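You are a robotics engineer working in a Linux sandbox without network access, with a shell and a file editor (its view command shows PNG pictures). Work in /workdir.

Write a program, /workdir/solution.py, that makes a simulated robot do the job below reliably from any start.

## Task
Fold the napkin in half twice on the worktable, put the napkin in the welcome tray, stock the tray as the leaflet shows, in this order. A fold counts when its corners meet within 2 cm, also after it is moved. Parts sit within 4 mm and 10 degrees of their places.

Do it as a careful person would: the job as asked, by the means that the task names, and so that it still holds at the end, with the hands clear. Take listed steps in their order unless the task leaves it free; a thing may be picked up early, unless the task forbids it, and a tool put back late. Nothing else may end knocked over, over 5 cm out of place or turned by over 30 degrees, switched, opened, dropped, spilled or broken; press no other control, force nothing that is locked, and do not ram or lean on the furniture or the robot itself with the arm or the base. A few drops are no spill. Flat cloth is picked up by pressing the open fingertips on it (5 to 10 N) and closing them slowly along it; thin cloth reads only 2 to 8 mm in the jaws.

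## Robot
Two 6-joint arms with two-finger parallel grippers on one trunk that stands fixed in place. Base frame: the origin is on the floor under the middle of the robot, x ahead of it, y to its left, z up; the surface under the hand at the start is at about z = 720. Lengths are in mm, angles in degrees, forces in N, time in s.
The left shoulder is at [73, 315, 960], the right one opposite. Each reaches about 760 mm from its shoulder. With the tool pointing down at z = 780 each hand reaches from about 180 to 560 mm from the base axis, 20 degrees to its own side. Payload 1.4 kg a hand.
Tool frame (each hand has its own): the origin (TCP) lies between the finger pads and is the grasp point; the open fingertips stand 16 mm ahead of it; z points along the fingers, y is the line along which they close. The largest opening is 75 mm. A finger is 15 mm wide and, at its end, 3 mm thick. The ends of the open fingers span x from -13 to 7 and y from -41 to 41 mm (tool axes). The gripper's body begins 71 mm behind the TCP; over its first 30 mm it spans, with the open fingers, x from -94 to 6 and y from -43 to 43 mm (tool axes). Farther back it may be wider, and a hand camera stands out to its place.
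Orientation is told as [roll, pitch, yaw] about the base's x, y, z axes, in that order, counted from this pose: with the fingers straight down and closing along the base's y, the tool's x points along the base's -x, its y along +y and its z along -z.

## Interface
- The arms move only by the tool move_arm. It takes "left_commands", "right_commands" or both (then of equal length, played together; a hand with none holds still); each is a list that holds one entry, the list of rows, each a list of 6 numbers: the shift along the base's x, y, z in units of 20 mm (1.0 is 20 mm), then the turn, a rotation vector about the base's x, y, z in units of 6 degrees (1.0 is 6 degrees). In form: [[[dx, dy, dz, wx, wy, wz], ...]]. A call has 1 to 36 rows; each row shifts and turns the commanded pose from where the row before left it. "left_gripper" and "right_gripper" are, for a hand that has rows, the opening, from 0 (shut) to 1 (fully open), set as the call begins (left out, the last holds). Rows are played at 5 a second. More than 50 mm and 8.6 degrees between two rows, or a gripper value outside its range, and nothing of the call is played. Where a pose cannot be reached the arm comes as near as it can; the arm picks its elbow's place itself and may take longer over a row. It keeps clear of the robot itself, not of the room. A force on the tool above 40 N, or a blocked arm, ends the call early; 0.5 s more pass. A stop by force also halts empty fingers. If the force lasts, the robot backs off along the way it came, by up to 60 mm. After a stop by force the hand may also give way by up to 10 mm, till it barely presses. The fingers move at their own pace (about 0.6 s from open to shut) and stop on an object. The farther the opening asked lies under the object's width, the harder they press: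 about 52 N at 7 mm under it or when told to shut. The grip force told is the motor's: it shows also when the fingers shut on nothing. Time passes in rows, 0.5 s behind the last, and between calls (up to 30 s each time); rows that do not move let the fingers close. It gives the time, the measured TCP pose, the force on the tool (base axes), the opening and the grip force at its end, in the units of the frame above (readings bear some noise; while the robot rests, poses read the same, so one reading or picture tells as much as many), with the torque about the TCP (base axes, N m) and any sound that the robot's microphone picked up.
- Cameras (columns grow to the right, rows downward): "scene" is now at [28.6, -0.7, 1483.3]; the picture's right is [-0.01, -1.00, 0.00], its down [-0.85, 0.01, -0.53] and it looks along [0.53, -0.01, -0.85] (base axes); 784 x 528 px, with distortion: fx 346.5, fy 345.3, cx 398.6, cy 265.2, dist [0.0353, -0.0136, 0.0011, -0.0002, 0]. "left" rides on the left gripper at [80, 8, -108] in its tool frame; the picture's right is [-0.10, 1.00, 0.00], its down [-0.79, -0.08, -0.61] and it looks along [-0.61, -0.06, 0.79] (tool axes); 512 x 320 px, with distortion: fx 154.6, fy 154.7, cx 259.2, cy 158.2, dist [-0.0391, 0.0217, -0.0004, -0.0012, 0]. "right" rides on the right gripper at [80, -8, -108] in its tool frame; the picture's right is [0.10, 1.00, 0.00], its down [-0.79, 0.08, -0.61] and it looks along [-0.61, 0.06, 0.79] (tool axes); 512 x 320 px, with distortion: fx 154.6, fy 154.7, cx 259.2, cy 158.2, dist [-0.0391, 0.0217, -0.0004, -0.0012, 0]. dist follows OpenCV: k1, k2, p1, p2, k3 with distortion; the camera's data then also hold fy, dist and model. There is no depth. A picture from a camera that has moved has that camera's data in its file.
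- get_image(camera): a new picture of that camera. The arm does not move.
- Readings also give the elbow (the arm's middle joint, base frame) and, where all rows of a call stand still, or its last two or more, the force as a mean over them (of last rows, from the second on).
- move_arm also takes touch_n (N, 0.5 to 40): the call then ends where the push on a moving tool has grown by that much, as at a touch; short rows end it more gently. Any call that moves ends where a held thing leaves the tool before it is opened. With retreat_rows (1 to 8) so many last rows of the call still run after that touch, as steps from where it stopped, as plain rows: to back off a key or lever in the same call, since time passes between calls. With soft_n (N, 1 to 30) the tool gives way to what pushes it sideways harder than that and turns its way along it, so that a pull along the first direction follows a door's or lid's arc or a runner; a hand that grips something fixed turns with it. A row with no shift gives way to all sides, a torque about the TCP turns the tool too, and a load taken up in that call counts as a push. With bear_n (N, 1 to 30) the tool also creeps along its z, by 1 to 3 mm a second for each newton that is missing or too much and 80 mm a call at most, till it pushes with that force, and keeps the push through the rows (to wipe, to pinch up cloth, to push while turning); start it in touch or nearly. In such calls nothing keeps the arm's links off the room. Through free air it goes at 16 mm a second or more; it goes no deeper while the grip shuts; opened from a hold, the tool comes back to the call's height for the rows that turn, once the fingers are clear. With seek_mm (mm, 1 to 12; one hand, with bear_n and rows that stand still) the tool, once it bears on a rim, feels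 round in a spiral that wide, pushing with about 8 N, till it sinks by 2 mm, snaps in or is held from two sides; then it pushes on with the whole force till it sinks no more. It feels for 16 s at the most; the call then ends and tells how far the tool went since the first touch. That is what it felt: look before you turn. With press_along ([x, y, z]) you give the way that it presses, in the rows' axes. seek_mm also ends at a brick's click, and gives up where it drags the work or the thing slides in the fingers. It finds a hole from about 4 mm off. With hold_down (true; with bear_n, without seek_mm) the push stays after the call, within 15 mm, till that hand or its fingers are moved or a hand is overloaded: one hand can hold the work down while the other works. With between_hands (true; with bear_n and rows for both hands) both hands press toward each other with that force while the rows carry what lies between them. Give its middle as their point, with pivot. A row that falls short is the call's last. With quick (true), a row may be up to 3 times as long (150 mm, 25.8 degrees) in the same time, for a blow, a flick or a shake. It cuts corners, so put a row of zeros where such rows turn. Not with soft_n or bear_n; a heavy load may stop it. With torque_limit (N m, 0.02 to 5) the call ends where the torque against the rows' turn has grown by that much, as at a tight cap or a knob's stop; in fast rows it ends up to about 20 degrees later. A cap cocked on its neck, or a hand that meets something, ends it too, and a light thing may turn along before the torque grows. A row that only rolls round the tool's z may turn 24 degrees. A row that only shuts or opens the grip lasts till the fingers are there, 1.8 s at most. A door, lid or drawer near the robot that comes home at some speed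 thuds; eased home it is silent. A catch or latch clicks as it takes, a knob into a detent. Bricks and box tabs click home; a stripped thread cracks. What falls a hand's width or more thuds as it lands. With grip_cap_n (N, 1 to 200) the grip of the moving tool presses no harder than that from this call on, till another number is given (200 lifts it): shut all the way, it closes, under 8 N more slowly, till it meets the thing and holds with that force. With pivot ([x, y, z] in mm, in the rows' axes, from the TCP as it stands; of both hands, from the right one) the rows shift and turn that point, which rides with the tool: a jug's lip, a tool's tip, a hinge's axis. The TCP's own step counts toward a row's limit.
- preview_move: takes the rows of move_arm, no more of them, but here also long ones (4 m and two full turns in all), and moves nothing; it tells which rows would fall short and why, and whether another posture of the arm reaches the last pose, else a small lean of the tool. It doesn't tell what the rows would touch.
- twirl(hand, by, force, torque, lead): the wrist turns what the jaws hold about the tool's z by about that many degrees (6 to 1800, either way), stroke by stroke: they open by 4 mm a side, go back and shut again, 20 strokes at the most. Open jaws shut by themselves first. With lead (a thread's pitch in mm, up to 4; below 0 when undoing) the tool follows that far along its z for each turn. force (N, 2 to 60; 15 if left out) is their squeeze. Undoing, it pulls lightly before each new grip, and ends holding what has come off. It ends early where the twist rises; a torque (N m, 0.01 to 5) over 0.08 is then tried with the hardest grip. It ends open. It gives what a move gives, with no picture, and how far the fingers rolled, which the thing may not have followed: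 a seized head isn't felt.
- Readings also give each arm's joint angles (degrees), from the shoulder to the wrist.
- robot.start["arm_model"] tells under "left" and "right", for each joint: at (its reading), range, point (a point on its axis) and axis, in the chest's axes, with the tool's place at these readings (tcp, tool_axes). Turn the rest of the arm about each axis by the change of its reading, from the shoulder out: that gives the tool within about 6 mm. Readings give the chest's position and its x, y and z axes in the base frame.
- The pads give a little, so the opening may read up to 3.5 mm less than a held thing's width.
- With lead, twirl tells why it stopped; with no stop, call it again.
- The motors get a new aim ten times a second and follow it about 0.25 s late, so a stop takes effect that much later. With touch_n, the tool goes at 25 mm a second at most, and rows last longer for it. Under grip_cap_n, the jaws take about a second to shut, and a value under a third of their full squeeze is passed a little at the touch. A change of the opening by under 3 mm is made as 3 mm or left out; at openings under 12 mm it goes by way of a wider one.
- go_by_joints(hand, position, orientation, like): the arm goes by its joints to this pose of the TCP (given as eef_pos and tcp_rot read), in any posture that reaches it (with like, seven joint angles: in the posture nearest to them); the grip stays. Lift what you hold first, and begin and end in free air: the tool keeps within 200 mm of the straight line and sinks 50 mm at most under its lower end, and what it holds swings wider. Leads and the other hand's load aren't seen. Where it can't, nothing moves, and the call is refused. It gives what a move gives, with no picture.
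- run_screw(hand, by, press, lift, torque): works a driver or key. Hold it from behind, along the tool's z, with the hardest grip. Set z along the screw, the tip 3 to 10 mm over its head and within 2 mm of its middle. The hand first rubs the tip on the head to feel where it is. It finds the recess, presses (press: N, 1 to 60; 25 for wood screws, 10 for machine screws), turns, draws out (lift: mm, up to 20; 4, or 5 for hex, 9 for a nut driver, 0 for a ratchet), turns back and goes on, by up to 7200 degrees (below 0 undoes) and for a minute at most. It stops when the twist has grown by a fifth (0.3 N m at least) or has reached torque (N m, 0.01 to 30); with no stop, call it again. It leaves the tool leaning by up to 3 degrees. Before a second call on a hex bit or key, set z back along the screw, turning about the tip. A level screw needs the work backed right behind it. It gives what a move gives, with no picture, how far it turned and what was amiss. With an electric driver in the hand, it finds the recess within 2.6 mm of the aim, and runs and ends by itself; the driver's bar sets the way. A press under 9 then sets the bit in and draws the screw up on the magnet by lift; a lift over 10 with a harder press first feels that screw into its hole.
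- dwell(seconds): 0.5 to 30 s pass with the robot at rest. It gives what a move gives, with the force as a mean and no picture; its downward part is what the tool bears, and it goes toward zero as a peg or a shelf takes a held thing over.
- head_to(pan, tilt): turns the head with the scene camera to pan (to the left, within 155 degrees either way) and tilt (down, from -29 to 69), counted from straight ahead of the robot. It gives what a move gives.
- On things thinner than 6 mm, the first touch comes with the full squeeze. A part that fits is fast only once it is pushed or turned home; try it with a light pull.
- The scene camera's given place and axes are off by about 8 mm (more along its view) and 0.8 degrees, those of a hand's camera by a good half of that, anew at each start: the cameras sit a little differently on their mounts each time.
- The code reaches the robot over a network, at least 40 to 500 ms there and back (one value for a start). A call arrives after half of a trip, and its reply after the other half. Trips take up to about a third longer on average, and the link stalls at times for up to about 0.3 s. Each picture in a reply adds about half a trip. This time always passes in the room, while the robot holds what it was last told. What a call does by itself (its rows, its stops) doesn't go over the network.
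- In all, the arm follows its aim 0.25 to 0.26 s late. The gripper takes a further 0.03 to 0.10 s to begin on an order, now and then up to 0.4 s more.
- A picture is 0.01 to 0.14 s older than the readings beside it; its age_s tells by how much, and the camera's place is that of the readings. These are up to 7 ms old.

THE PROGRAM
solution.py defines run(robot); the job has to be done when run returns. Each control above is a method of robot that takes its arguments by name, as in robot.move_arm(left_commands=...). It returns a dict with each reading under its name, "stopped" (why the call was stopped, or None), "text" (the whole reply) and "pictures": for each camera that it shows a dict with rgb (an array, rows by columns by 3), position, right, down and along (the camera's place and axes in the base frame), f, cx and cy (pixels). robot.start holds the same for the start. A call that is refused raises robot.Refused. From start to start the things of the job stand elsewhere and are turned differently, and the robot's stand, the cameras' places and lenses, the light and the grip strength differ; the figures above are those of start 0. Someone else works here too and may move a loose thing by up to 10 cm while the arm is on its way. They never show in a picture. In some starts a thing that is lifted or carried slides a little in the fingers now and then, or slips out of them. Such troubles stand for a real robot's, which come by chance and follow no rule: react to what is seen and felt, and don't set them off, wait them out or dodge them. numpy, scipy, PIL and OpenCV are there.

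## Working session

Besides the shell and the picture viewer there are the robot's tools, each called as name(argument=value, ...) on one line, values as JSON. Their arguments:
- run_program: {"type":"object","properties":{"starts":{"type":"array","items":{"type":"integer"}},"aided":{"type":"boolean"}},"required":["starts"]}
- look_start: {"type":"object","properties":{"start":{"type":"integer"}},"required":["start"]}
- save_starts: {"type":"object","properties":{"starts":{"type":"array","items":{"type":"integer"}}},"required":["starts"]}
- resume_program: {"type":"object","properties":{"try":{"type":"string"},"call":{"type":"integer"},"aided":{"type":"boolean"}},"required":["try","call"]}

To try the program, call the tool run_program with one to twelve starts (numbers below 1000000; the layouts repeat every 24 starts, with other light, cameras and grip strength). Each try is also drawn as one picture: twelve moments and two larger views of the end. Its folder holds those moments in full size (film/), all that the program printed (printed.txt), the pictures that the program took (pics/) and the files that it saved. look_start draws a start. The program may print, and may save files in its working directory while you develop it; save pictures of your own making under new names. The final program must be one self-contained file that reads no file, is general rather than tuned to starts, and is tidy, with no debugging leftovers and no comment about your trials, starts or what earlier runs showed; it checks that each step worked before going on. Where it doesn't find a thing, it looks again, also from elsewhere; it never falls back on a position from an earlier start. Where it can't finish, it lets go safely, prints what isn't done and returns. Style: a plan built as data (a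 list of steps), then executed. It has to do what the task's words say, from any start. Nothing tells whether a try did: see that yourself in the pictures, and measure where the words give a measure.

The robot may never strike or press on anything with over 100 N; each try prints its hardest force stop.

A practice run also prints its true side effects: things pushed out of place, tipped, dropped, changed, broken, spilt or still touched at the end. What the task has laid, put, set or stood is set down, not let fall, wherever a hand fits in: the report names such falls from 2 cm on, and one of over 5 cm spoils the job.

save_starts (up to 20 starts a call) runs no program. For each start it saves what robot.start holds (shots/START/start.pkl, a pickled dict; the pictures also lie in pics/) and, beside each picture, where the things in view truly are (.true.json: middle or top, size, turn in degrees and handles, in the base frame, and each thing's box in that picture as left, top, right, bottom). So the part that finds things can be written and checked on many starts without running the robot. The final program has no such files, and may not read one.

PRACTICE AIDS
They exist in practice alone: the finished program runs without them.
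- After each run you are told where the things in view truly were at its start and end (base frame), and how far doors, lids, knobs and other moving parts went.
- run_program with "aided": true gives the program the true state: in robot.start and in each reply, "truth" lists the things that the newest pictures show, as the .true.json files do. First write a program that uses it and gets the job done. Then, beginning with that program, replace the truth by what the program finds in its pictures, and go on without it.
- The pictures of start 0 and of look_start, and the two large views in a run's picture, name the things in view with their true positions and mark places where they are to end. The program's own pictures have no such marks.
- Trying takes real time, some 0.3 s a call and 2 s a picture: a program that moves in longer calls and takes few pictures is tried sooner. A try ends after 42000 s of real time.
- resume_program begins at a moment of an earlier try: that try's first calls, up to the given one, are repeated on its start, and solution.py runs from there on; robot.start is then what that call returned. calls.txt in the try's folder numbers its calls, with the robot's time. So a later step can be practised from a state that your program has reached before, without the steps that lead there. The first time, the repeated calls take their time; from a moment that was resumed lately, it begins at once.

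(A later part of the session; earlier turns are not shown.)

run_program(starts=[870,875,877,883,884,864,878,891,896,892,898,905], aided=true)

```text
start 870: the program ran to its end; ended at 1796 s after 811 calls; force stops 2, the hardest at 65 N; side effects: none; picture: runs/084_start870/film.png
truly, at the start (base frame, mm): napkin middle [507.0, 40.0, 742.0], its own corners [[512.0, 38.0, 720.0], [553.0, -40.0, 725.0], [451.0, 6.0, 721.0], [514.0, 132.0, 721.0]], 20% lying open; worktable top [710.0, -5.0, 720.0], turned -90.0 degrees; welcome tray top [526.0, -356.0, 726.0], turned 30.0 degrees; welcome tray middle [494.0, -302.0, 734.0], turned 30.0 degrees; schnapps flask middle [604.0, 418.0, 790.0], turned 39.0 degrees; cranberry jam jar middle [688.0, 304.0, 740.0], turned 89.0 degrees; apricot jam jar middle [392.0, 195.0, 740.0], turned 7.0 degrees; little honey jar middle [530.0, 292.0, 753.0], turned -86.0 degrees; pewter cup middle [525.0, 372.0, 751.0], turned -86.0 degrees; pewter cup middle [357.0, 353.0, 751.0], turned 159.0 degrees; souvenir cow bell middle [441.0, 409.0, 757.0], turned -107.0 degrees; wooden heart middle [313.0, 444.0, 729.0], turned 37.0 degrees; pantry board middle [493.0, 330.0, 724.0], turned -86.0 degrees
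truly, at the end (base frame, mm): napkin middle [499.0, 4.0, 723.0], its own corners [[643.0, 136.0, 721.0], [575.0, 22.0, 721.0], [350.0, -112.0, 721.0], [352.0, 119.0, 721.0]], 70% lying open; worktable top [710.0, -5.0, 720.0], turned -90.0 degrees; welcome tray middle [494.0, -302.0, 734.0], turned 30.0 degrees; schnapps flask middle [604.0, 418.0, 790.0], turned 39.0 degrees; little honey jar middle [501.0, 467.0, 744.0], turned -56.0 degrees; pewter cup middle [525.0, 372.0, 751.0], turned -86.0 degrees; pewter cup middle [371.0, 452.0, 742.0], turned 154.0 degrees; souvenir cow bell middle [438.0, 459.0, 736.0], turned -177.0 degrees; wooden heart middle [313.0, 444.0, 729.0], turned 37.0 degrees; pantry board middle [493.0, 330.0, 724.0], turned -86.0 degrees; welcome tray leaflet middle [852.0, -76.0, 853.0], turned -96.0 degrees

start 875: the program ran to its end; ended at 1378 s after 437 calls; force stops 0; side effects: none; picture: runs/084_start875/film.png
truly, at the start (base frame, mm): napkin middle [457.0, -60.0, 742.0], its own corners [[462.0, -62.0, 720.0], [503.0, -140.0, 725.0], [401.0, -94.0, 721.0], [464.0, 32.0, 721.0]], 20% lying open; worktable top [660.0, -105.0, 720.0], turned -90.0 degrees; welcome tray top [479.0, -417.0, 726.0], turned 9.0 degrees; welcome tray middle [470.0, -355.0, 734.0], turned 9.0 degrees; schnapps flask middle [687.0, 217.0, 740.0], turned 87.0 degrees; cranberry jam jar middle [570.0, 190.0, 753.0], turned -90.0 degrees; apricot jam jar middle [331.0, 94.0, 740.0], turned -5.0 degrees; little honey jar middle [262.0, 205.0, 739.0], turned 94.0 degrees; pewter cup middle [495.0, 270.0, 751.0], turned -90.0 degrees; pewter cup middle [420.0, 270.0, 751.0], turned -90.0 degrees; souvenir cow bell middle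 [420.0, 190.0, 757.0], turned -90.0 degrees; wooden heart middle [416.0, 369.0, 730.0], turned 180.0 degrees; pantry board middle [460.0, 230.0, 724.0], turned -90.0 degrees
truly, at the end (base frame, mm): napkin middle [387.0, 8.0, 728.0], its own corners [[464.0, 133.0, 721.0], [519.0, -124.0, 721.0], [264.0, -131.0, 721.0], [302.0, 111.0, 723.0]], 72% lying open; worktable top [660.0, -105.0, 720.0], turned -90.0 degrees; welcome tray top [479.0, -417.0, 726.0], turned 9.0 degrees; welcome tray middle [470.0, -355.0, 734.0], turned 9.0 degrees; schnapps flask middle [687.0, 217.0, 740.0], turned 87.0 degrees; cranberry jam jar middle [570.0, 190.0, 753.0], turned -90.0 degrees; little honey jar middle [262.0, 205.0, 739.0], turned 94.0 degrees; pewter cup middle [495.0, 270.0, 751.0], turned -90.0 degrees; pewter cup middle [420.0, 270.0, 751.0], turned -90.0 degrees; souvenir cow bell middle [420.0, 190.0, 757.0], turned -90.0 degrees; wooden heart middle [416.0, 369.0, 730.0], turned 180.0 degrees; pantry board middle [460.0, 230.0, 724.0], turned -90.0 degrees; welcome tray leaflet middle [824.0, -97.0, 853.0], turned -95.0 degrees

start 877: the program ran to its end; ended at 1344 s after 405 calls; force stops 2, the hardest at 98 N; side effects: none; picture: runs/084_start877/film.png
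truly, at the start (base frame, mm): napkin middle [454.0, -25.0, 744.0], its own corners [[460.0, -11.0, 721.0], [500.0, -105.0, 721.0], [404.0, -33.0, 721.0], [461.0, 56.0, 721.0]], 20% lying open; worktable top [660.0, -55.0, 720.0], turned -90.0 degrees; welcome tray top [493.0, -224.0, 726.0], turned 180.0 degrees; welcome tray middle [492.0, -287.0, 734.0], turned 180.0 degrees; cranberry jam jar middle [660.0, 233.0, 740.0], turned -89.0 degrees; apricot jam jar middle [358.0, 226.0, 753.0], turned -20.0 degrees; little honey jar middle [495.0, 243.0, 753.0], turned -88.0 degrees; pewter cup middle [485.0, 360.0, 751.0], turned 12.0 degrees; pewter cup middle [418.0, 320.0, 751.0], turned -88.0 degrees; souvenir cow bell middle [363.0, 360.0, 757.0], turned 123.0 degrees; wooden heart middle [320.0, 304.0, 759.0], turned -89.0 degrees; pantry board middle [459.0, 282.0, 724.0], turned -88.0 degrees
truly, at the end (base frame, mm): napkin middle [345.0, 9.0, 728.0], its own corners [[488.0, 58.0, 730.0], [338.0, -99.0, 722.0], [397.0, -19.0, 721.0], [316.0, 144.0, 721.0]], 44% lying open; worktable top [660.0, -55.0, 720.0], turned -90.0 degrees; welcome tray top [493.0, -224.0, 726.0], turned 180.0 degrees; welcome tray middle [492.0, -287.0, 734.0], turned 180.0 degrees; schnapps flask middle [686.0, 344.0, 740.0], turned 92.0 degrees; cranberry jam jar middle [660.0, 233.0, 740.0], turned -89.0 degrees; apricot jam jar middle [358.0, 226.0, 753.0], turned -20.0 degrees; little honey jar middle [495.0, 243.0, 753.0], turned -88.0 degrees; pewter cup middle [485.0, 361.0, 751.0], turned 12.0 degrees; pewter cup middle [418.0, 320.0, 751.0], turned -88.0 degrees; souvenir cow bell middle [363.0, 360.0, 757.0], turned 123.0 degrees; wooden heart middle [320.0, 304.0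, 759.0], turned -89.0 degrees; pantry board middle [459.0, 282.0, 724.0], turned -88.0 degrees

start 883: the program ran to its end; ended at 1419 s after 562 calls; force stops 0; side effects: none; picture: runs/084_start883/film.png
truly, at the start (base frame, mm): napkin middle [507.0, -10.0, 742.0], its own corners [[512.0, -12.0, 720.0], [553.0, -90.0, 725.0], [451.0, -44.0, 721.0], [514.0, 82.0, 721.0]], 20% lying open; worktable top [710.0, -55.0, 720.0], turned -90.0 degrees; welcome tray top [550.0, -429.0, 726.0], turned 11.0 degrees; welcome tray middle [537.0, -367.0, 734.0], turned 11.0 degrees; schnapps flask middle [648.0, 323.0, 790.0], turned -95.0 degrees; cranberry jam jar middle [621.0, 251.0, 753.0], turned -89.0 degrees; apricot jam jar middle [401.0, 247.0, 753.0], turned -89.0 degrees; little honey jar middle [546.0, 250.0, 753.0], turned -89.0 degrees; pewter cup middle [551.0, 364.0, 751.0], turned 53.0 degrees; pewter cup middle [470.0, 328.0, 751.0], turned -89.0 degrees; souvenir cow bell middle [396.0, 151.0, 736.0], turned 9.0 degrees; wooden heart middle [329.0, 349.0, 735.0], turned 8.0 degrees; pantry board middle [510.0, 289.0, 724.0], turned -89.0 degrees
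truly, at the end (base frame, mm): napkin middle [477.0, -13.0, 723.0], its own corners [[347.0, 141.0, 721.0], [613.0, 103.0, 723.0], [582.0, -119.0, 737.0], [339.0, -144.0, 730.0]], 86% lying open; worktable top [710.0, -55.0, 720.0], turned -90.0 degrees; welcome tray top [550.0, -429.0, 726.0], turned 11.0 degrees; welcome tray middle [537.0, -367.0, 734.0], turned 11.0 degrees; schnapps flask middle [648.0, 323.0, 790.0], turned -95.0 degrees; cranberry jam jar middle [621.0, 251.0, 753.0], turned -89.0 degrees; apricot jam jar middle [401.0, 247.0, 753.0], turned -89.0 degrees; little honey jar middle [546.0, 250.0, 753.0], turned -89.0 degrees; pewter cup middle [551.0, 364.0, 751.0], turned 53.0 degrees; souvenir cow bell middle [411.0, 172.0, 736.0], turned 4.0 degrees; wooden heart middle [329.0, 349.0, 735.0], turned 8.0 degrees; pantry board middle [510.0, 289.0, 724.0], turned -89.0 degrees; welcome tray leaflet middle [831.0, 44.0, 853.0], turned -98.0 degrees

start 884: the program ran to its end; ended at 1414 s after 472 calls; force stops 0; side effects: none; picture: runs/084_start884/film.png
truly, at the start (base frame, mm): napkin middle [507.0, -110.0, 742.0], its own corners [[512.0, -112.0, 720.0], [553.0, -190.0, 725.0], [451.0, -144.0, 721.0], [514.0, -18.0, 721.0]], 20% lying open; worktable top [710.0, -155.0, 720.0], turned -90.0 degrees; welcome tray top [565.0, -354.0, 726.0], turned 177.0 degrees; welcome tray middle [562.0, -417.0, 734.0], turned 177.0 degrees; schnapps flask middle [637.0, 217.0, 790.0], turned -96.0 degrees; cranberry jam jar middle [645.0, 45.0, 740.0], turned 170.0 degrees; apricot jam jar middle [401.0, 195.0, 753.0], turned -173.0 degrees; little honey jar middle [554.0, 145.0, 753.0], turned -96.0 degrees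; pewter cup middle [561.0, 312.0, 736.0], turned -4.0 degrees; pewter cup middle [487.0, 232.0, 751.0], turned -96.0 degrees; souvenir cow bell middle [479.0, 153.0, 757.0], turned -96.0 degrees; wooden heart middle [435.0, 268.0, 759.0], turned -135.0 degrees
truly, at the end (base frame, mm): napkin middle [401.0, -66.0, 730.0], its own corners [[511.0, 78.0, 744.0], [452.0, -174.0, 728.0], [375.0, -172.0, 721.0], [349.0, -18.0, 731.0]], 57% lying open; worktable top [710.0, -155.0, 720.0], turned -90.0 degrees; welcome tray top [565.0, -354.0, 726.0], turned 177.0 degrees; welcome tray middle [562.0, -417.0, 734.0], turned 177.0 degrees; schnapps flask middle [637.0, 217.0, 790.0], turned -96.0 degrees; cranberry jam jar middle [645.0, 45.0, 740.0], turned 170.0 degrees; apricot jam jar middle [401.0, 195.0, 753.0], turned -173.0 degrees; little honey jar middle [554.0, 145.0, 753.0], turned -96.0 degrees; pewter cup middle [561.0, 312.0, 736.0], turned -4.0 degrees; pewter cup middle [487.0, 232.0, 751.0], turned -96.0 degrees; souvenir cow bell middle [479.0, 153.0, 757.0], turned -96.0 degrees; wooden heart middle [435.0, 268.0, 759.0], turned -135.0 degrees; pantry board middle [523.0, 189.0, 724.0], turned -96.0 degrees

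start 864: the program ran to its end; ended at 1407 s after 550 calls; force stops 0; side effects: none; picture: runs/084_start864/film.png
truly, at the start (base frame, mm): napkin middle [457.0, 40.0, 742.0], its own corners [[462.0, 38.0, 720.0], [503.0, -40.0, 725.0], [401.0, 6.0, 721.0], [464.0, 132.0, 721.0]], 20% lying open; worktable top [660.0, -5.0, 720.0], turned -90.0 degrees; welcome tray top [536.0, -276.0, 726.0], turned 166.0 degrees; welcome tray middle [521.0, -337.0, 734.0], turned 166.0 degrees; schnapps flask middle [333.0, 363.0, 790.0], turned -149.0 degrees; cranberry jam jar middle [661.0, 262.0, 740.0], turned -86.0 degrees; apricot jam jar middle [267.0, 301.0, 740.0], turned 87.0 degrees; little honey jar middle [602.0, 360.0, 753.0], turned -122.0 degrees; pewter cup middle [539.0, 404.0, 751.0], turned 52.0 degrees; pewter cup middle [424.0, 365.0, 751.0], turned -92.0 degrees; souvenir cow bell middle [422.0, 285.0, 757.0], turned -92.0 degrees; wooden heart middle [410.0, 481.0, 730.0], turned 179.0 degrees; pantry board middle [463.0, 324.0, 724.0], turned -92.0 degrees
truly, at the end (base frame, mm): napkin middle [450.0, 46.0, 723.0], its own corners [[548.0, -79.0, 721.0], [573.0, 167.0, 731.0], [308.0, 192.0, 721.0], [319.0, -96.0, 721.0]], 82% lying open; worktable top [660.0, -5.0, 720.0], turned -90.0 degrees; welcome tray top [536.0, -276.0, 726.0], turned 166.0 degrees; welcome tray middle [521.0, -337.0, 734.0], turned 166.0 degrees; schnapps flask middle [333.0, 363.0, 790.0], turned -149.0 degrees; cranberry jam jar middle [661.0, 262.0, 740.0], turned -86.0 degrees; apricot jam jar middle [267.0, 301.0, 740.0], turned 87.0 degrees; little honey jar middle [602.0, 360.0, 753.0], turned -122.0 degrees; pewter cup middle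 [539.0, 404.0, 751.0], turned 52.0 degrees; pewter cup middle [424.0, 365.0, 751.0], turned -92.0 degrees; souvenir cow bell middle [422.0, 285.0, 757.0], turned -92.0 degrees; wooden heart middle [410.0, 481.0, 730.0], turned 179.0 degrees; pantry board middle [463.0, 324.0, 724.0], turned -92.0 degrees; welcome tray leaflet middle [821.0, -29.0, 853.0], turned -92.0 degrees

start 878: the program ran to its end; ended at 1391 s after 514 calls; force stops 0; side effects: none; picture: runs/084_start878/film.png
truly, at the start (base frame, mm): napkin middle [407.0, 90.0, 742.0], its own corners [[412.0, 88.0, 720.0], [453.0, 10.0, 725.0], [351.0, 56.0, 721.0], [414.0, 182.0, 721.0]], 20% lying open; worktable top [610.0, 45.0, 720.0], turned -90.0 degrees; welcome tray top [616.0, -349.0, 726.0], turned 78.0 degrees; welcome tray middle [554.0, -336.0, 734.0], turned 78.0 degrees; schnapps flask middle [561.0, 532.0, 740.0], turned -4.0 degrees; cranberry jam jar middle [539.0, 293.0, 753.0], turned -7.0 degrees; apricot jam jar middle [273.0, 306.0, 753.0], turned 5.0 degrees; little honey jar middle [439.0, 336.0, 753.0], turned -92.0 degrees; pewter cup middle [518.0, 502.0, 736.0], turned 0.0 degrees; pewter cup middle [367.0, 419.0, 751.0], turned -92.0 degrees; souvenir cow bell middle [265.0, 375.0, 757.0], turned -2.0 degrees; wooden heart middle [297.0, 422.0, 759.0], turned -92.0 degrees; pantry board middle [405.0, 378.0, 724.0], turned -92.0 degrees
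truly, at the end (base frame, mm): napkin middle [285.0, -7.0, 726.0], its own corners [[267.0, -54.0, 723.0], [296.0, -90.0, 721.0], [222.0, 170.0, 721.0], [449.0, 29.0, 721.0]], 55% lying open; worktable top [610.0, 45.0, 720.0], turned -90.0 degrees; welcome tray middle [554.0, -336.0, 734.0], turned 78.0 degrees; schnapps flask middle [561.0, 532.0, 740.0], turned -4.0 degrees; cranberry jam jar middle [539.0, 293.0, 753.0], turned -7.0 degrees; apricot jam jar middle [273.0, 306.0, 753.0], turned 5.0 degrees; little honey jar middle [439.0, 336.0, 753.0], turned -92.0 degrees; pewter cup middle [518.0, 502.0, 736.0], turned 0.0 degrees; souvenir cow bell middle [265.0, 375.0, 757.0], turned -2.0 degrees; wooden heart middle [297.0, 422.0, 759.0], turned -92.0 degrees; pantry board middle [405.0, 378.0, 724.0], turned -92.0 degrees

start 891: the program ran to its end; ended at 56 s after 24 calls; force stops 0; side effects: welcome napkin is still touched; picture: runs/084_start891/film.png
truly, at the start (base frame, mm): napkin middle [457.0, 40.0, 742.0], its own corners [[462.0, 38.0, 720.0], [503.0, -40.0, 725.0], [401.0, 6.0, 721.0], [464.0, 132.0, 721.0]], 20% lying open; worktable top [660.0, -5.0, 720.0], turned -90.0 degrees; welcome tray top [536.0, -342.0, 726.0], turned 124.0 degrees; welcome tray middle [484.0, -378.0, 734.0], turned 124.0 degrees; schnapps flask middle [494.0, 492.0, 740.0], turned -1.0 degrees; cranberry jam jar middle [652.0, 255.0, 740.0], turned 93.0 degrees; apricot jam jar middle [351.0, 200.0, 740.0], turned 1.0 degrees; little honey jar middle [495.0, 290.0, 753.0], turned -90.0 degrees; pewter cup middle [495.0, 370.0, 751.0], turned -90.0 degrees; pewter cup middle [367.0, 412.0, 751.0], turned 123.0 degrees; souvenir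 cow bell middle [420.0, 290.0, 757.0], turned -90.0 degrees; wooden heart middle [280.0, 363.0, 730.0], turned 129.0 degrees; pantry board middle [460.0, 330.0, 724.0], turned -90.0 degrees
truly, at the end (base frame, mm): napkin middle [459.0, 43.0, 733.0], its own corners [[473.0, 42.0, 720.0], [497.0, -24.0, 749.0], [403.0, 1.0, 721.0], [431.0, 129.0, 728.0]], 16% lying open; worktable top [660.0, -5.0, 720.0], turned -90.0 degrees; welcome tray top [536.0, -342.0, 726.0], turned 124.0 degrees; welcome tray middle [484.0, -378.0, 734.0], turned 124.0 degrees; schnapps flask middle [494.0, 492.0, 740.0], turned -1.0 degrees; cranberry jam jar middle [652.0, 255.0, 740.0], turned 93.0 degrees; apricot jam jar middle [351.0, 200.0, 740.0], turned 1.0 degrees; little honey jar middle [495.0, 290.0, 753.0], turned -90.0 degrees; pewter cup middle [495.0, 370.0, 751.0], turned -90.0 degrees; pewter cup middle [367.0, 412.0, 751.0], turned 123.0 degrees; souvenir cow bell middle [420.0, 290.0, 757.0], turned -90.0 degrees; wooden heart middle [280.0, 363.0, 730.0], turned 129.0 degrees; pantry board middle [460.0, 330.0, 724.0], turned -90.0 degrees; welcome tray leaflet middle [783.0, 50.0, 853.0], turned -88.0 degrees
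EXC         ~~~~~^^^^^^^^
  File "/workdir/dev/hl.py", line 75, in hook
    elif tag in('shut','lifted') and any(p.exact for p in STATE['P'].values()): log('  ',tag,*[f'{x.name[0]} open {x.opening}' for x in STATE['P']])
                                                          ~~~~~^^^^^
KeyError: 'P'

start 896: the program ran to its end; ended at 63 s after 24 calls; force stops 0; side effects: welcome napkin is still touched; picture: runs/084_start896/film.png
truly, at the start (base frame, mm): napkin middle [457.0, -110.0, 742.0], its own corners [[462.0, -112.0, 720.0], [503.0, -190.0, 725.0], [401.0, -144.0, 721.0], [464.0, -18.0, 721.0]], 20% lying open; worktable top [660.0, -155.0, 720.0], turned -90.0 degrees; welcome tray top [424.0, -521.0, 726.0], turned -109.0 degrees; welcome tray middle [484.0, -542.0, 734.0], turned -109.0 degrees; schnapps flask middle [545.0, 251.0, 790.0], turned -126.0 degrees; cranberry jam jar middle [601.0, 118.0, 753.0], turned 89.0 degrees; apricot jam jar middle [313.0, 124.0, 753.0], turned -146.0 degrees; little honey jar middle [595.0, 184.0, 753.0], turned -83.0 degrees; pewter cup middle [263.0, 209.0, 736.0], turned -89.0 degrees; pewter cup middle [462.0, 259.0, 751.0], turned -26.0 degrees; souvenir cow bell middle [420.0, 140.0, 757.0], turned -90.0 degrees; wooden heart middle [370.0, 313.0, 730.0], turned 179.0 degrees; pantry board middle [460.0, 180.0, 724.0], turned -90.0 degrees
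truly, at the end (base frame, mm): napkin middle [456.0, -105.0, 733.0], its own corners [[469.0, -105.0, 720.0], [510.0, -156.0, 751.0], [407.0, -153.0, 721.0], [451.0, -18.0, 721.0]], 16% lying open; welcome tray top [424.0, -521.0, 726.0], turned -109.0 degrees; welcome tray middle [484.0, -542.0, 734.0], turned -109.0 degrees; schnapps flask middle [545.0, 251.0, 790.0], turned -126.0 degrees; cranberry jam jar middle [601.0, 118.0, 753.0], turned 89.0 degrees; apricot jam jar middle [313.0, 124.0, 753.0], turned -146.0 degrees; little honey jar middle [595.0, 184.0, 753.0], turned -83.0 degrees; pewter cup middle [263.0, 209.0, 736.0], turned -89.0 degrees; pewter cup middle [462.0, 259.0, 751.0], turned -26.0 degrees; souvenir cow bell middle [420.0, 140.0, 757.0], turned -90.0 degrees; wooden heart middle [370.0, 313.0, 730.0], turned 179.0 degrees; pantry board middle [460.0, 180.0, 724.0], turned -90.0 degrees; welcome tray leaflet middle [811.0, -83.0, 853.0], turned -79.0 degrees
EXC         ~~~~~^^^^^^^^
  File "/workdir/dev/hl.py", line 75, in hook
    elif tag in('shut','lifted') and any(p.exact for p in STATE['P'].values()): log('  ',tag,*[f'{x.name[0]} open {x.opening}' for x in STATE['P']])
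                                                          ~~~~~^^^^^
KeyError: 'P'

start 892: the program ran to its end; ended at 55 s after 24 calls; force stops 0; side effects: welcome napkin is still touched; picture: runs/084_start892/film.png
truly, at the start (base frame, mm): napkin middle [507.0, -60.0, 742.0], its own corners [[512.0, -62.0, 720.0], [553.0, -140.0, 725.0], [451.0, -94.0, 721.0], [514.0, 32.0, 721.0]], 20% lying open; worktable top [710.0, -105.0, 720.0], turned -90.0 degrees; welcome tray top [546.0, -400.0, 726.0], turned 156.0 degrees; welcome tray middle [520.0, -457.0, 734.0], turned 156.0 degrees; schnapps flask middle [651.0, 252.0, 790.0], turned -50.0 degrees; cranberry jam jar middle [388.0, 215.0, 753.0], turned 89.0 degrees; apricot jam jar middle [316.0, 316.0, 740.0], turned -93.0 degrees; little honey jar middle [545.0, 190.0, 753.0], turned -90.0 degrees; pewter cup middle [560.0, 358.0, 736.0], turned -4.0 degrees; pewter cup middle [647.0, 361.0, 736.0], turned 178.0 degrees; souvenir cow bell middle [470.0, 190.0, 757.0], turned -90.0 degrees; wooden heart middle [434.0, 311.0, 759.0], turned -64.0 degrees; pantry board middle [510.0, 230.0, 724.0], turned -90.0 degrees
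truly, at the end (base frame, mm): napkin middle [499.0, -58.0, 733.0], its own corners [[523.0, -53.0, 720.0], [542.0, -104.0, 759.0], [448.0, -92.0, 721.0], [503.0, 25.0, 727.0]], 15% lying open; welcome tray top [546.0, -400.0, 726.0], turned 156.0 degrees; welcome tray middle [520.0, -457.0, 734.0], turned 156.0 degrees; schnapps flask middle [651.0, 252.0, 790.0], turned -50.0 degrees; cranberry jam jar middle [388.0, 215.0, 753.0], turned 89.0 degrees; apricot jam jar middle [316.0, 316.0, 740.0], turned -93.0 degrees; little honey jar middle [545.0, 190.0, 753.0], turned -90.0 degrees; pewter cup middle [560.0, 358.0, 736.0], turned -4.0 degrees; pewter cup middle [647.0, 361.0, 736.0], turned 178.0 degrees; souvenir cow bell middle [470.0, 190.0, 757.0], turned -90.0 degrees; wooden heart middle [434.0, 311.0, 759.0], turned -64.0 degrees; pantry board middle [510.0, 230.0, 724.0], turned -90.0 degrees; welcome tray leaflet middle [870.0, -46.0, 853.0], turned -108.0 degrees
EXC         ~~~~~^^^^^^^^
  File "/workdir/dev/hl.py", line 75, in hook
    elif tag in('shut','lifted') and any(p.exact for p in STATE['P'].values()): log('  ',tag,*[f'{x.name[0]} open {x.opening}' for x in STATE['P']])
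                                                          ~~~~~^^^^^
KeyError: 'P'

start 898: the program ran to its end; ended at 58 s after 24 calls; force stops 0; side effects: welcome napkin is still touched; picture: runs/084_start898/film.png
truly, at the start (base frame, mm): napkin middle [507.0, -10.0, 742.0], its own corners [[512.0, -12.0, 720.0], [553.0, -90.0, 725.0], [451.0, -44.0, 721.0], [514.0, 82.0, 721.0]], 20% lying open; worktable top [710.0, -55.0, 720.0], turned -90.0 degrees; welcome tray top [593.0, -430.0, 726.0], turned 83.0 degrees; welcome tray middle [530.0, -422.0, 734.0], turned 83.0 degrees; schnapps flask middle [624.0, 436.0, 740.0], turned 179.0 degrees; cranberry jam jar middle [652.0, 237.0, 753.0], turned -150.0 degrees; apricot jam jar middle [380.0, 210.0, 753.0], turned -137.0 degrees; little honey jar middle [545.0, 240.0, 753.0], turned -90.0 degrees; pewter cup middle [712.0, 300.0, 736.0], turned -105.0 degrees; pewter cup middle [471.0, 343.0, 751.0], turned 57.0 degrees; souvenir cow bell middle [314.0, 311.0, 736.0], turned -90.0 degrees; wooden heart middle [353.0, 429.0, 730.0], turned -170.0 degrees; pantry board middle [510.0, 280.0, 724.0], turned -90.0 degrees
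truly, at the end (base frame, mm): napkin middle [498.0, -8.0, 733.0], its own corners [[527.0, -2.0, 720.0], [530.0, -85.0, 732.0], [446.0, -47.0, 721.0], [502.0, 66.0, 734.0]], 16% lying open; worktable top [710.0, -55.0, 720.0], turned -90.0 degrees; welcome tray top [593.0, -430.0, 726.0], turned 83.0 degrees; welcome tray middle [530.0, -422.0, 734.0], turned 83.0 degrees; schnapps flask middle [624.0, 436.0, 740.0], turned 179.0 degrees; cranberry jam jar middle [652.0, 237.0, 753.0], turned -150.0 degrees; apricot jam jar middle [380.0, 210.0, 753.0], turned -137.0 degrees; little honey jar middle [545.0, 240.0, 753.0], turned -90.0 degrees; pewter cup middle [712.0, 300.0, 736.0], turned -105.0 degrees; pewter cup middle [471.0, 343.0, 751.0], turned 57.0 degrees; souvenir cow bell middle [314.0, 311.0, 736.0], turned -90.0 degrees; wooden heart middle [353.0, 429.0, 730.0], turned -170.0 degrees; pantry board middle [510.0, 280.0, 724.0], turned -90.0 degrees; welcome tray leaflet middle [798.0, -53.0, 853.0], turned -92.0 degrees
EXC         ~~~~~^^^^^^^^
  File "/workdir/dev/hl.py", line 75, in hook
    elif tag in('shut','lifted') and any(p.exact for p in STATE['P'].values()): log('  ',tag,*[f'{x.name[0]} open {x.opening}' for x in STATE['P']])
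                                                          ~~~~~^^^^^
KeyError: 'P'

start 905: the program ran to its end; ended at 59 s after 25 calls; force stops 0; side effects: welcome napkin is still touched; picture: runs/084_start905/film.png
truly, at the start (base frame, mm): napkin middle [457.0, 90.0, 742.0], its own corners [[462.0, 88.0, 720.0], [503.0, 10.0, 725.0], [401.0, 56.0, 721.0], [464.0, 182.0, 721.0]], 20% lying open; worktable top [660.0, 45.0, 720.0], turned -90.0 degrees; welcome tray top [471.0, -310.0, 726.0], turned -2.0 degrees; welcome tray middle [474.0, -247.0, 734.0], turned -2.0 degrees; schnapps flask middle [688.0, 488.0, 740.0], turned 134.0 degrees; cranberry jam jar middle [660.0, 306.0, 740.0], turned -88.0 degrees; apricot jam jar middle [304.0, 279.0, 749.0], turned 84.0 degrees; little honey jar middle [495.0, 340.0, 753.0], turned -90.0 degrees; pewter cup middle [325.0, 385.0, 751.0], turned -87.0 degrees; pewter cup middle [471.0, 451.0, 751.0], turned -35.0 degrees; souvenir cow bell middle [353.0, 446.0, 757.0], turned -103.0 degrees; wooden heart middle [647.0, 407.0, 730.0], turned -75.0 degrees; pantry board middle [460.0, 380.0, 724.0], turned -90.0 degrees
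truly, at the end (base frame, mm): napkin middle [455.0, 91.0, 734.0], its own corners [[487.0, 91.0, 720.0], [470.0, 16.0, 740.0], [394.0, 52.0, 722.0], [455.0, 170.0, 721.0]], 17% lying open; welcome tray top [471.0, -310.0, 726.0], turned -2.0 degrees; welcome tray middle [474.0, -247.0, 734.0], turned -2.0 degrees; schnapps flask middle [688.0, 488.0, 740.0], turned 134.0 degrees; cranberry jam jar middle [660.0, 306.0, 740.0], turned -88.0 degrees; apricot jam jar middle [304.0, 279.0, 749.0], turned 84.0 degrees; little honey jar middle [495.0, 340.0, 753.0], turned -90.0 degrees; pewter cup middle [325.0, 385.0, 751.0], turned -87.0 degrees; pewter cup middle [471.0, 451.0, 751.0], turned -35.0 degrees; souvenir cow bell middle [353.0, 446.0, 757.0], turned -103.0 degrees; wooden heart middle [647.0, 407.0, 730.0], turned -75.0 degrees; pantry board middle [460.0, 380.0, 724.0], turned -90.0 degrees; welcome tray leaflet middle [801.0, 18.0, 853.0], turned -84.0 degrees
EXC         ~~~~~^^^^^^^^
  File "/workdir/dev/hl.py", line 75, in hook
    elif tag in('shut','lifted') and any(p.exact for p in STATE['P'].values()): log('  ',tag,*[f'{x.name[0]} open {x.opening}' for x in STATE['P']])
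                                                          ~~~~~^^^^^
KeyError: 'P'
```

```bash
cd /workdir; sed -i "s/STATE\['P'\].values()): log/STATE.get('P',{}).values()): log/" dev/hl.py; for s in 870 875 877; do echo == $s; grep -E "CLOTH|DID|TROUBLE|NAPKIN DONE|stopped|PICK|LATE" runs/084_start$s/log.txt | cut -c1-190 | sed 's/ z \[.*//; s/np.float64//g'; done
```

```text
== 870
[16 35s 62r] CLOTH area 0.20 sides [191. 142. 152. 108.] blunt [41. 18. 32.  2.] gaps [88, 141, 112, 94, 69, 176] xy 176
[40 96s 184r] CLOTH area 0.79 sides [316. 304. 178. 263.] blunt [21.  5.  8. 23.] gaps [276, 285, 288, 146, 297, 385] xy 384
[60 158s 288r] CLOTH area 0.93 sides [287. 284. 271. 285.] blunt [7. 1. 2. 8.] gaps [280, 285, 282, 292, 403, 403] xy 403
[61 158s 290r] CLOTH area 0.93 sides [287. 284. 271. 285.] blunt [7. 2. 3. 9.] gaps [280, 285, 282, 292, 403, 403] xy 403
[61 158s 290r] DID spread True gaps [280, 285, 282, 292, 403, 403] xy 403
[69 185s 314r] PICK left apricot jar ypl [-82.1 -35.8  -0. ] w 40 pad 8.0 open 64 cost 4.0 err [-1.3 -0.3 -0.5] goal None [436.2 507.1 720. ]
[79 209s 342r] CLOTH area 0.93 sides [287. 284. 271. 285.] blunt [7. 2. 4. 8.] gaps [280, 285, 282, 292, 403, 403] xy 403
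[120 283s 493r] CLOTH area 0.50 sides [147. 291. 147. 290.] blunt [6. 1. 3. 5.] gaps [7, 7, 290, 294, 296, 288] xy 296
[120 283s 493r] DID fold_once True gaps [7, 7, 290, 294, 296, 288] xy 296
[134 318s 555r] CLOTH area 0.49 sides [143. 294. 143. 294.] blunt [5. 1. 4. 3.] gaps [10, 7, 290, 295, 299, 286] xy 299
[134 318s 555r] DID swivel True gaps [10, 7, 290, 295, 299, 286] xy 299
[140 332s 566r] PICK left honey jar ypl [ 0.1 -0.   0. ] w 40 pad 0.0 open 64 cost 1.6 err [ 0.5  0.7 -0.1] goal None [500.2 459.1 720. ]
[150 352s 587r] CLOTH area 0.49 sides [144. 293. 142. 294.] blunt [6. 1. 4. 3.] gaps [10, 7, 290, 295, 299, 286] xy 299
[156 367s 600r] PICK left cranberry jar ypl [ 0.5 39.2 -0. ] w 40 pad 0.0 open 64 cost 4.2 err [-0.3  0.1  0.1] goal None [335.4 519.1 740. ]
[167 395s 632r] CLOTH area 0.49 sides [143. 293. 143. 294.] blunt [6. 1. 3. 3.] gaps [10, 7, 290, 295, 299, 286] xy 299
[172 407s 641r] PICK left cup ypl [10.3 -0.   0. ] w 35 pad 0.0 open 59 cost 2.2 err [-0.3 -0.  -0.2] goal None [388.2 155.1 720. ]
[182 429s 666r] CLOTH area 0.49 sides [143. 293. 143. 295.] blunt [6. 1. 3. 2.] gaps [10, 7, 290, 295, 299, 286] xy 299
[182 429s 666r] TROUBLE there is no room to fold the napkin again ['napkin_step', 'fold_again', 'planned', 'first']
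[183 429s 669r] CLOTH area 0.49 sides [144. 293. 143. 295.] blunt [6. 1. 4. 3.] gaps [10, 7, 290, 295, 299, 286] xy 299
[189 444s 679r] PICK left cup ypl [-19.9  -0.    0. ] w 35 pad 0.0 open 59 cost 2.2 err [-1.1 -0.2  0.7] goal None [388.2 155.1 720. ]
[199 464s 698r] CLOTH area 0.49 sides [143. 294. 143. 294.] blunt [5. 1. 5. 2.] gaps [10, 7, 290, 295, 299, 286] xy 299
[203 475s 707r] PICK left cup ypl [-30.  -0.   0.] w 35 pad 0.0 open 59 cost 2.2 err [-0.2 -0.1  1.2] goal None [388.2 155.1 720. ]
[213 495s 727r] CLOTH area 0.49 sides [143. 293. 142. 294.] blunt [5. 1. 3. 3.] gaps [10, 7, 290, 295, 299, 286] xy 299
[217 506s 735r] PICK left cup ypl [-19.9  -0.    0. ] w 35 pad 0.0 open 59 cost 2.2 err [0.2 0.3 0. ] goal None [388.2 155.1 720. ]
[227 525s 755r] CLOTH area 0.49 sides [143. 294. 143. 294.] blunt [6. 1. 4. 3.] gaps [10, 7, 290, 295, 299, 286] xy 299
[227 525s 755r] TROUBLE there is no room to fold the napkin again ['napkin_step', 'fold_again', 'planned', 'first']
[228 525s 758r] CLOTH area 0.49 sides [144. 293. 143. 294.] blunt [6. 1. 3. 4.] gaps [10, 7, 290, 295, 299, 286] xy 299
[233 539s 767r] PICK left cup ypl [-29.8  -0.    0. ] w 35 pad 0.0 open 59 cost 2.2 err [0.3 0.6 0.2] goal None [388.2 155.1 720. ]
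[243 559s 786r] CLOTH area 0.49 sides [143. 294. 142. 293.] blunt [5. 1. 2. 2.] gaps [10, 7, 290, 295, 299, 286] xy 299
[249 573s 796r] PICK left cup ypl [-29.6  -0.    0. ] w 35 pad 0.0 open 59 cost 2.2 err [-0.1 -0.2 -0.7] goal None [388.2 155.1 720. ]
[259 592s 816r] CLOTH area 0.49 sides [143. 293. 143. 295.] blunt [5. 1. 2. 4.] gaps [10, 7, 290, 295, 299, 286] xy 299
[264 606s 825r] PICK left cup ypl [-29.4  -0.    0. ] w 35 pad 0.0 open 59 cost 2.2 err [-0.4 -0.3  0.2] goal None [388.2 155.1 720. ]
[274 625s 844r] CLOTH area 0.49 sides [143. 293. 142. 294.] blunt [5. 1. 2. 3.] gaps [10, 7, 290, 295, 299, 286] xy 299
[274 625s 844r] TROUBLE there is no room to fold the napkin again ['napkin_step', 'fold_again', 'planned', 'first']
[275 625s 847r] CLOTH area 0.49 sides [144. 293. 143. 294.] blunt [6. 1. 4. 3.] gaps [10, 7, 290, 295, 299, 286] xy 299
[276 625s 849r] CLOTH area 0.49 sides [143. 294. 142. 294.] blunt [5. 1. 3. 2.] gaps [10, 7, 290, 295, 299, 286] xy 299
[295 678s 942r] CLOTH area 0.80 sides [208. 269. 275. 302.] blunt [15.  6. 17. 18.] gaps [211, 195, 277, 267, 319, 359] xy 359
[315 733s 1048r] CLOTH area 0.96 sides [296. 271. 283. 298.] blunt [10. 13.  7.  7.] gaps [284, 288, 291, 239, 384, 394] xy 394
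[316 733s 1050r] CLOTH area 0.96 sides [296. 271. 284. 298.] blunt [10. 12.  6.  8.] gaps [284, 288, 291, 239, 384, 394] xy 394
[316 733s 1050r] DID spread True gaps [284, 288, 291, 239, 384, 394] xy 394
[322 749s 1064r] PICK left cup ypl [-30.  -0.   0.] w 35 pad 0.0 open 59 cost 2.5 err [-0.3  0.5 -1.9] goal None [356.2 155.1 720. ]
[332 769s 1086r] CLOTH area 0.97 sides [292. 271. 293. 298.] blunt [ 7. 13.  7. 13.] gaps [284, 288, 291, 239, 384, 394] xy 394
[337 783s 1099r] PICK left cup ypl [-29.9  -0.    0. ] w 35 pad 0.0 open 59 cost 2.5 err [-1.3  0.3 -0.6] goal None [372.2 443.1 720. ]
[347 807s 1128r] CLOTH area 0.97 sides [291. 271. 293. 298.] blunt [ 7. 13.  7. 13.] gaps [284, 288, 291, 239, 384, 394] xy 394
[372 844s 1188r]    stopped stopped in row 3 (left hand): the force on the tool passed its limit at 65 N (the readings are from after the stop); the commanded pose is now the measured one
[374 847s 1191r] TROUBLE stopped in row 3 (left hand): the force on the tool passed its limit at 65 N (the readings are from after the stop); the commanded pose is now the measured one ['pre
[377 856s 1199r] CLOTH area 0.98 sides [292. 277. 291. 297.] blunt [ 7. 13.  7. 11.] gaps [284, 288, 291, 248, 385, 400] xy 400
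[401 893s 1249r]    stopped stopped in row 6 (right hand): the force on the tool passed its limit at 43 N (the readings are from after the stop); the commanded pose is now the measured one
[404 897s 1257r] TROUBLE stopped in row 6 (right hand): the force on the tool passed its limit at 43 N (the readings are from after the stop); the commanded pose is now the measured one ['pi
[407 906s 1265r] CLOTH area 0.98 sides [292. 278. 290. 297.] blunt [ 8. 15.  6. 12.] gaps [284, 288, 291, 250, 385, 400] xy 400
[463 1000s 1424r] CLOTH area 0.52 sides [149. 293. 151. 294.] blunt [ 7.  2.  4. 10.] gaps [5, 4, 291, 295, 295, 291] xy 295
[463 1000s 1424r] DID fold_once False gaps [5, 4, 291, 295, 295, 291] xy 295
[464 1000s 1427r] CLOTH area 0.52 sides [148. 293. 151. 296.] blunt [ 6.  2.  3. 10.] gaps [5, 4, 291, 295, 295, 291] xy 295
[485 1057s 1527r] CLOTH area 0.89 sides [252. 284. 271. 291.] blunt [2. 1. 3. 6.] gaps [288, 255, 284, 290, 393, 396] xy 396
[505 1114s 1606r] CLOTH area 0.97 sides [287. 279. 291. 298.] blunt [ 5. 14.  5. 10.] gaps [293, 290, 295, 261, 401, 404] xy 404
[506 1114s 1608r] CLOTH area 0.97 sides [287. 279. 291. 298.] blunt [ 5. 15.  5. 10.] gaps [293, 290, 295, 261, 401, 404] xy 404
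[506 1114s 1608r] DID spread True gaps [293, 290, 295, 261, 401, 404] xy 404
[563 1205s 1737r] CLOTH area 0.51 sides [148. 295. 148. 298.] blunt [4. 3. 5. 9.] gaps [5, 4, 292, 294, 297, 289] xy 297
[563 1205s 1737r] DID fold_once False gaps [5, 4, 292, 294, 297, 289] xy 297
[564 1205s 1740r] CLOTH area 0.51 sides [148. 295. 148. 297.] blunt [4. 3. 6. 8.] gaps [5, 4, 292, 294, 297, 289] xy 297
[584 1259s 1841r] CLOTH area 0.89 sides [253. 293. 264. 291.] blunt [4. 3. 3. 6.] gaps [283, 272, 270, 290, 395, 393] xy 395
[604 1315s 1933r] CLOTH area 0.98 sides [289. 281. 293. 296.] blunt [ 4. 13.  7.  9.] gaps [292, 293, 293, 263, 405, 402] xy 405
[605 1315s 1935r] CLOTH area 0.98 sides [289. 281. 293. 295.] blunt [ 4. 13.  7. 10.] gaps [292, 293, 293, 263, 405, 402] xy 405
[605 1315s 1935r] DID spread True gaps [292, 293, 293, 263, 405, 402] xy 405
[648 1392s 2048r] CLOTH area 0.52 sides [148. 295. 150. 298.] blunt [4. 3. 4. 9.] gaps [8, 7, 290, 295, 297, 288] xy 297
[648 1392s 2048r] DID fold_once False gaps [8, 7, 290, 295, 297, 288] xy 297
[649 1392s 2051r] CLOTH area 0.52 sides [149. 295. 149. 298.] blunt [4. 2. 3. 9.] gaps [8, 7, 290, 295, 297, 288] xy 297
[668 1445s 2151r] CLOTH area 0.90 sides [260. 294. 262. 289.] blunt [2. 6. 1. 4.] gaps [282, 251, 261, 288, 368, 395] xy 395
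[688 1497s 2229r] CLOTH area 0.99 sides [288. 282. 294. 297.] blunt [ 6.  6.  9. 11.] gaps [292, 288, 293, 271, 405, 404] xy 404
[689 1497s 2231r] CLOTH area 0.99 sides [288. 282. 293. 298.] blunt [ 6.  7.  8. 11.] gaps [292, 288, 293, 271, 405, 404] xy 404
[689 1497s 2231r] DID spread True gaps [292, 288, 293, 271, 405, 404] xy 404
[721 1565s 2350r] CLOTH area 0.52 sides [152. 293. 149. 296.] blunt [ 6.  2.  3. 10.] gaps [2, 10, 289, 297, 291, 295] xy 297
[721 1565s 2350r] DID fold_once False gaps [2, 10, 289, 297, 291, 295] xy 297
[722 1565s 2353r] CLOTH area 0.52 sides [151. 293. 149. 296.] blunt [6. 1. 4. 9.] gaps [2, 10, 289, 297, 291, 295] xy 297
[741 1618s 2436r] CLOTH area 0.89 sides [255. 295. 259. 289.] blunt [3. 0. 2. 2.] gaps [279, 272, 268, 290, 390, 394] xy 394
[753 1644s 2467r] TROUBLE the napkin is not in the fingers ['spread', 'lay', 'pinch', 'check_held']
[756 1650s 2473r] CLOTH area 0.86 sides [248. 275. 258. 299.] blunt [2. 7. 4. 1.] gaps [279, 275, 271, 270, 388, 386] xy 388
[768 1679s 2536r] TROUBLE the napkin is not in the fingers ['spread', 'lay', 'pinch', 'check_held']
[771 1686s 2542r] CLOTH area 0.84 sides [238. 258. 283. 297.] blunt [ 7.  9.  3. 10.] gaps [287, 241, 275, 289, 392, 379] xy 392
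[793 1749s 2665r] CLOTH area 0.58 sides [289. 228. 192. 191.] blunt [11.  9.  7. 14.] gaps [202, 163, 153, 262, 283, 257] xy 283
[811 1796s 2770r] LATE
== 875
[16 37s 71r] CLOTH area 0.20 sides [157. 156. 135. 146.] blunt [30.  8. 51.  5.] gaps [88, 141, 112, 94, 69, 176] xy 176
[29 77s 144r] TROUBLE the napkin is not in the fingers ['spread', 'lay', 'pinch', 'check_held']
[32 86s 152r] CLOTH area 0.20 sides [140. 151.  98. 178.] blunt [14. 17.  1. 23.] gaps [100, 144, 131, 109, 65, 201] xy 201
[54 145s 282r] CLOTH area 0.49 sides [230. 259. 131. 223.] blunt [ 8.  7. 14.  7.] gaps [264, 219, 190, 42, 178, 301] xy 301
[75 209s 426r] CLOTH area 0.41 sides [235. 179. 172. 174.] blunt [ 5. 12.  2. 16.] gaps [240, 143, 208, 29, 133, 268] xy 268
[96 268s 595r] CLOTH area 0.42 sides [231. 186. 170. 192.] blunt [ 1. 17.  5. 15.] gaps [251, 162, 197, 43, 154, 288] xy 288
[116 326s 727r] CLOTH area 0.42 sides [228. 186. 163. 209.] blunt [ 2. 18. 10. 20.] gaps [248, 156, 192, 44, 171, 268] xy 268
[136 390s 870r] CLOTH area 0.44 sides [230. 197. 165. 233.] blunt [ 2. 18.  6. 21.] gaps [256, 159, 179, 34, 182, 257] xy 257
[152 444s 974r] CLOTH area 0.37 sides [344.  79. 362. 128.] blunt [27. 15. 31. 57.] gaps [215, 219, 167, 167, 381, 59] xy 381
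[172 503s 1158r] CLOTH area 0.50 sides [256. 157. 233. 194.] blunt [ 8.  1. 13. 17.] gaps [163, 259, 164, 188, 308, 220] xy 308
[188 564s 1281r] CLOTH area 0.44 sides [343. 153. 306. 164.] blunt [ 39. 113.  13.  13.] gaps [135, 266, 101, 256, 53, 361] xy 360
[211 632s 1432r] CLOTH area 0.60 sides [268. 311. 141. 225.] blunt [10. 12. 11.  6.] gaps [132, 227, 270, 210, 150, 318] xy 318
[231 694s 1553r] CLOTH area 0.59 sides [258. 313. 119. 246.] blunt [ 7. 10.  4.  9.] gaps [98, 211, 255, 238, 158, 309] xy 308
[252 756s 1670r] CLOTH area 0.52 sides [172. 214. 280. 258.] blunt [29.  7. 24.  9.] gaps [130, 210, 267, 226, 139, 324] xy 324
[272 817s 1801r] CLOTH area 0.53 sides [280. 271. 124. 243.] blunt [ 8. 18.  5. 23.] gaps [101, 253, 222, 262, 123, 327] xy 327
[293 877s 1917r] CLOTH area 0.54 sides [269. 237. 169. 288.] blunt [ 7. 18.  3. 70.] gaps [57, 241, 205, 252, 150, 288] xy 288
[311 929s 2010r] CLOTH area 0.44 sides [366. 137. 122. 249.] blunt [13.  5.  7.  5.] gaps [241, 205, 230, 154, 312, 95] xy 312
[331 989s 2150r] CLOTH area 0.90 sides [281. 275. 279. 278.] blunt [31.  2. 19. 34.] gaps [264, 230, 259, 249, 378, 326] xy 377
[351 1054s 2267r] CLOTH area 0.84 sides [294. 269. 236. 278.] blunt [43.  8. 14. 10.] gaps [267, 244, 255, 252, 390, 326] xy 389
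[371 1116s 2378r] CLOTH area 0.84 sides [289. 249. 259. 276.] blunt [20.  3.  1.  9.] gaps [252, 282, 247, 272, 369, 374] xy 374
[381 1147s 2443r] TROUBLE the napkin is not in the fingers ['spread', 'lay', 'pinch', 'check_held']
[384 1155s 2451r] CLOTH area 0.84 sides [250. 272. 281. 266.] blunt [1. 0. 8. 7.] gaps [247, 290, 261, 279, 381, 381] xy 381
[405 1218s 2555r] CLOTH area 0.71 sides [221. 257. 269. 245.] blunt [11.  3.  9.  5.] gaps [263, 245, 255, 163, 331, 320] xy 331
[409 1246s 2584r] TROUBLE the apricot jar is not where it was seen ['make_room', 'make', 'pick', 'sight']
[412 1253s 2590r] CLOTH area 0.69 sides [226. 257. 244. 247.] blunt [14.  3.  9.  2.] gaps [263, 245, 255, 163, 331, 320] xy 331
[416 1279s 2622r] TROUBLE the apricot jar is not where it was seen ['make_room', 'make', 'pick', 'sight']
[419 1286s 2630r] CLOTH area 0.69 sides [220. 256. 249. 246.] blunt [10.  3.  8.  1.] gaps [263, 245, 255, 163, 331, 320] xy 331
[423 1310s 2657r] TROUBLE the apricot jar is not where it was seen ['make_room', 'make', 'pick', 'sight']
[426 1318s 2665r] CLOTH area 0.69 sides [226. 256. 245. 246.] blunt [14.  3.  9.  2.] gaps [263, 245, 255, 163, 331, 320] xy 331
[430 1346s 2698r] TROUBLE the apricot jar is not where it was seen ['make_room', 'make', 'pick', 'sight']
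[433 1355s 2707r] CLOTH area 0.69 sides [220. 256. 250. 246.] blunt [10.  4.  9.  1.] gaps [263, 245, 255, 163, 331, 320] xy 331
[437 1378s 2735r] TROUBLE the apricot jar is not where it was seen ['make_room', 'make', 'pick', 'sight']
[437 1378s 2735r] LATE
== 877
[16 34s 63r] CLOTH area 0.21 sides [161. 156. 107. 119.] blunt [13.  9. 20.  7.] gaps [102, 106, 120, 67, 60, 166] xy 166
[31 90s 178r] CLOTH area 0.31 sides [420.  73. 282. 163.] blunt [110.  19.  13.  10.] gaps [160, 133, 143, 156, 287, 67] xy 287
[49 140s 280r] CLOTH area 0.42 sides [104. 360. 208. 232.] blunt [56. 23. 37.  7.] gaps [207, 72, 154, 267, 304, 87] xy 304
[65 202s 399r] CLOTH area 0.46 sides [140. 172. 371. 194.] blunt [14.  2.  2. 46.] gaps [243, 207, 188, 281, 382, 53] xy 381
[84 259s 523r] CLOTH area 0.43 sides [114. 202. 348. 185.] blunt [11.  1. 23. 40.] gaps [272, 223, 206, 264, 372, 17] xy 372
[104 329s 671r] CLOTH area 0.47 sides [361.  90. 323. 192.] blunt [37. 25. 42. 55.] gaps [242, 206, 144, 141, 98, 331] xy 331
[123 387s 805r] CLOTH area 0.42 sides [151. 187. 251. 265.] blunt [25.  2.  1.  7.] gaps [265, 179, 204, 187, 63, 309] xy 309
[140 452s 944r] CLOTH area 0.42 sides [202. 312. 257.  72.] blunt [ 3. 10.  7. 21.] gaps [265, 179, 210, 194, 56, 291] xy 291
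[155 495s 1019r] CLOTH area 0.41 sides [264.  74. 349. 202.] blunt [ 7. 40. 14. 37.] gaps [256, 201, 170, 213, 355, 45] xy 351
[171 555s 1174r] CLOTH area 0.49 sides [400. 157. 253. 206.] blunt [ 40. 108.   2.   0.] gaps [233, 123, 206, 96, 28, 328] xy 328
[187 606s 1277r] TROUBLE the hands cannot hold the napkin there ['spread', 'lay', 'carry', 'holding']
[190 616s 1285r] CLOTH area 0.21 sides [204.  71. 196. 124.] blunt [19.  9.  2. 20.] gaps [157, 131, 38, 19, 119, 168] xy 168
[199 656s 1348r]    stopped stopped in row 1 (right hand): the force on the tool passed its limit at 98 N (the readings are from after the stop); the commanded pose is now the measured one
[211 691s 1423r] CLOTH area 0.27 sides [179. 158. 172. 101.] blunt [ 5. 11. 13.  1.] gaps [70, 78, 66, 65, 127, 57] xy 126
[229 762s 1565r] CLOTH area 0.44 sides [305. 192. 199. 177.] blunt [10. 28. 31. 25.] gaps [182, 208, 65, 121, 122, 258] xy 257
[249 831s 1710r] CLOTH area 0.27 sides [223. 187. 159.  68.] blunt [2. 6. 2. 3.] gaps [35, 234, 172, 146, 139, 147] xy 234
[266 878s 1785r] CLOTH area 0.37 sides [238. 161. 311. 161.] blunt [49. 13. 33.  2.] gaps [147, 258, 270, 117, 368, 78] xy 365
[283 933s 1901r] CLOTH area 0.40 sides [297. 137. 323. 140.] blunt [63. 26. 23.  4.] gaps [193, 247, 252, 153, 398, 83] xy 397
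[301 990s 2014r] CLOTH area 0.31 sides [356.  70. 326. 140.] blunt [91. 36.  8. 15.] gaps [163, 231, 241, 157, 385, 40] xy 384
[320 1054s 2174r] CLOTH area 0.28 sides [158. 308.  69. 224.] blunt [41. 41.  6. 28.] gaps [162, 112, 148, 214, 307, 58] xy 307
[335 1108s 2257r] CLOTH area 0.45 sides [310. 101. 351. 181.] blunt [13. 10. 52. 51.] gaps [108, 207, 155, 263, 94, 357] xy 356
[355 1172s 2395r] CLOTH area 0.45 sides [258. 224. 237. 182.] blunt [ 1.  6. 75. 42.] gaps [77, 166, 201, 246, 199, 293] xy 293
[372 1239s 2551r] CLOTH area 0.43 sides [227. 272.  91. 220.] blunt [ 3. 11.  3.  2.] gaps [199, 149, 122, 211, 113, 254] xy 254
[380 1268s 2586r]    stopped stopped in row 3 (right hand): the force on the tool passed its limit at 40 N (the readings are from after the stop); the commanded pose is now the measured one
[385 1281s 2618r] TROUBLE the napkin is not in the fingers ['spread', 'lay', 'pinch', 'check_held']
[388 1290s 2625r] CLOTH area 0.44 sides [229. 279. 100. 218.] blunt [ 1. 25.  1.  2.] gaps [198, 148, 120, 206, 114, 253] xy 253
[405 1344s 2753r] LATE
```

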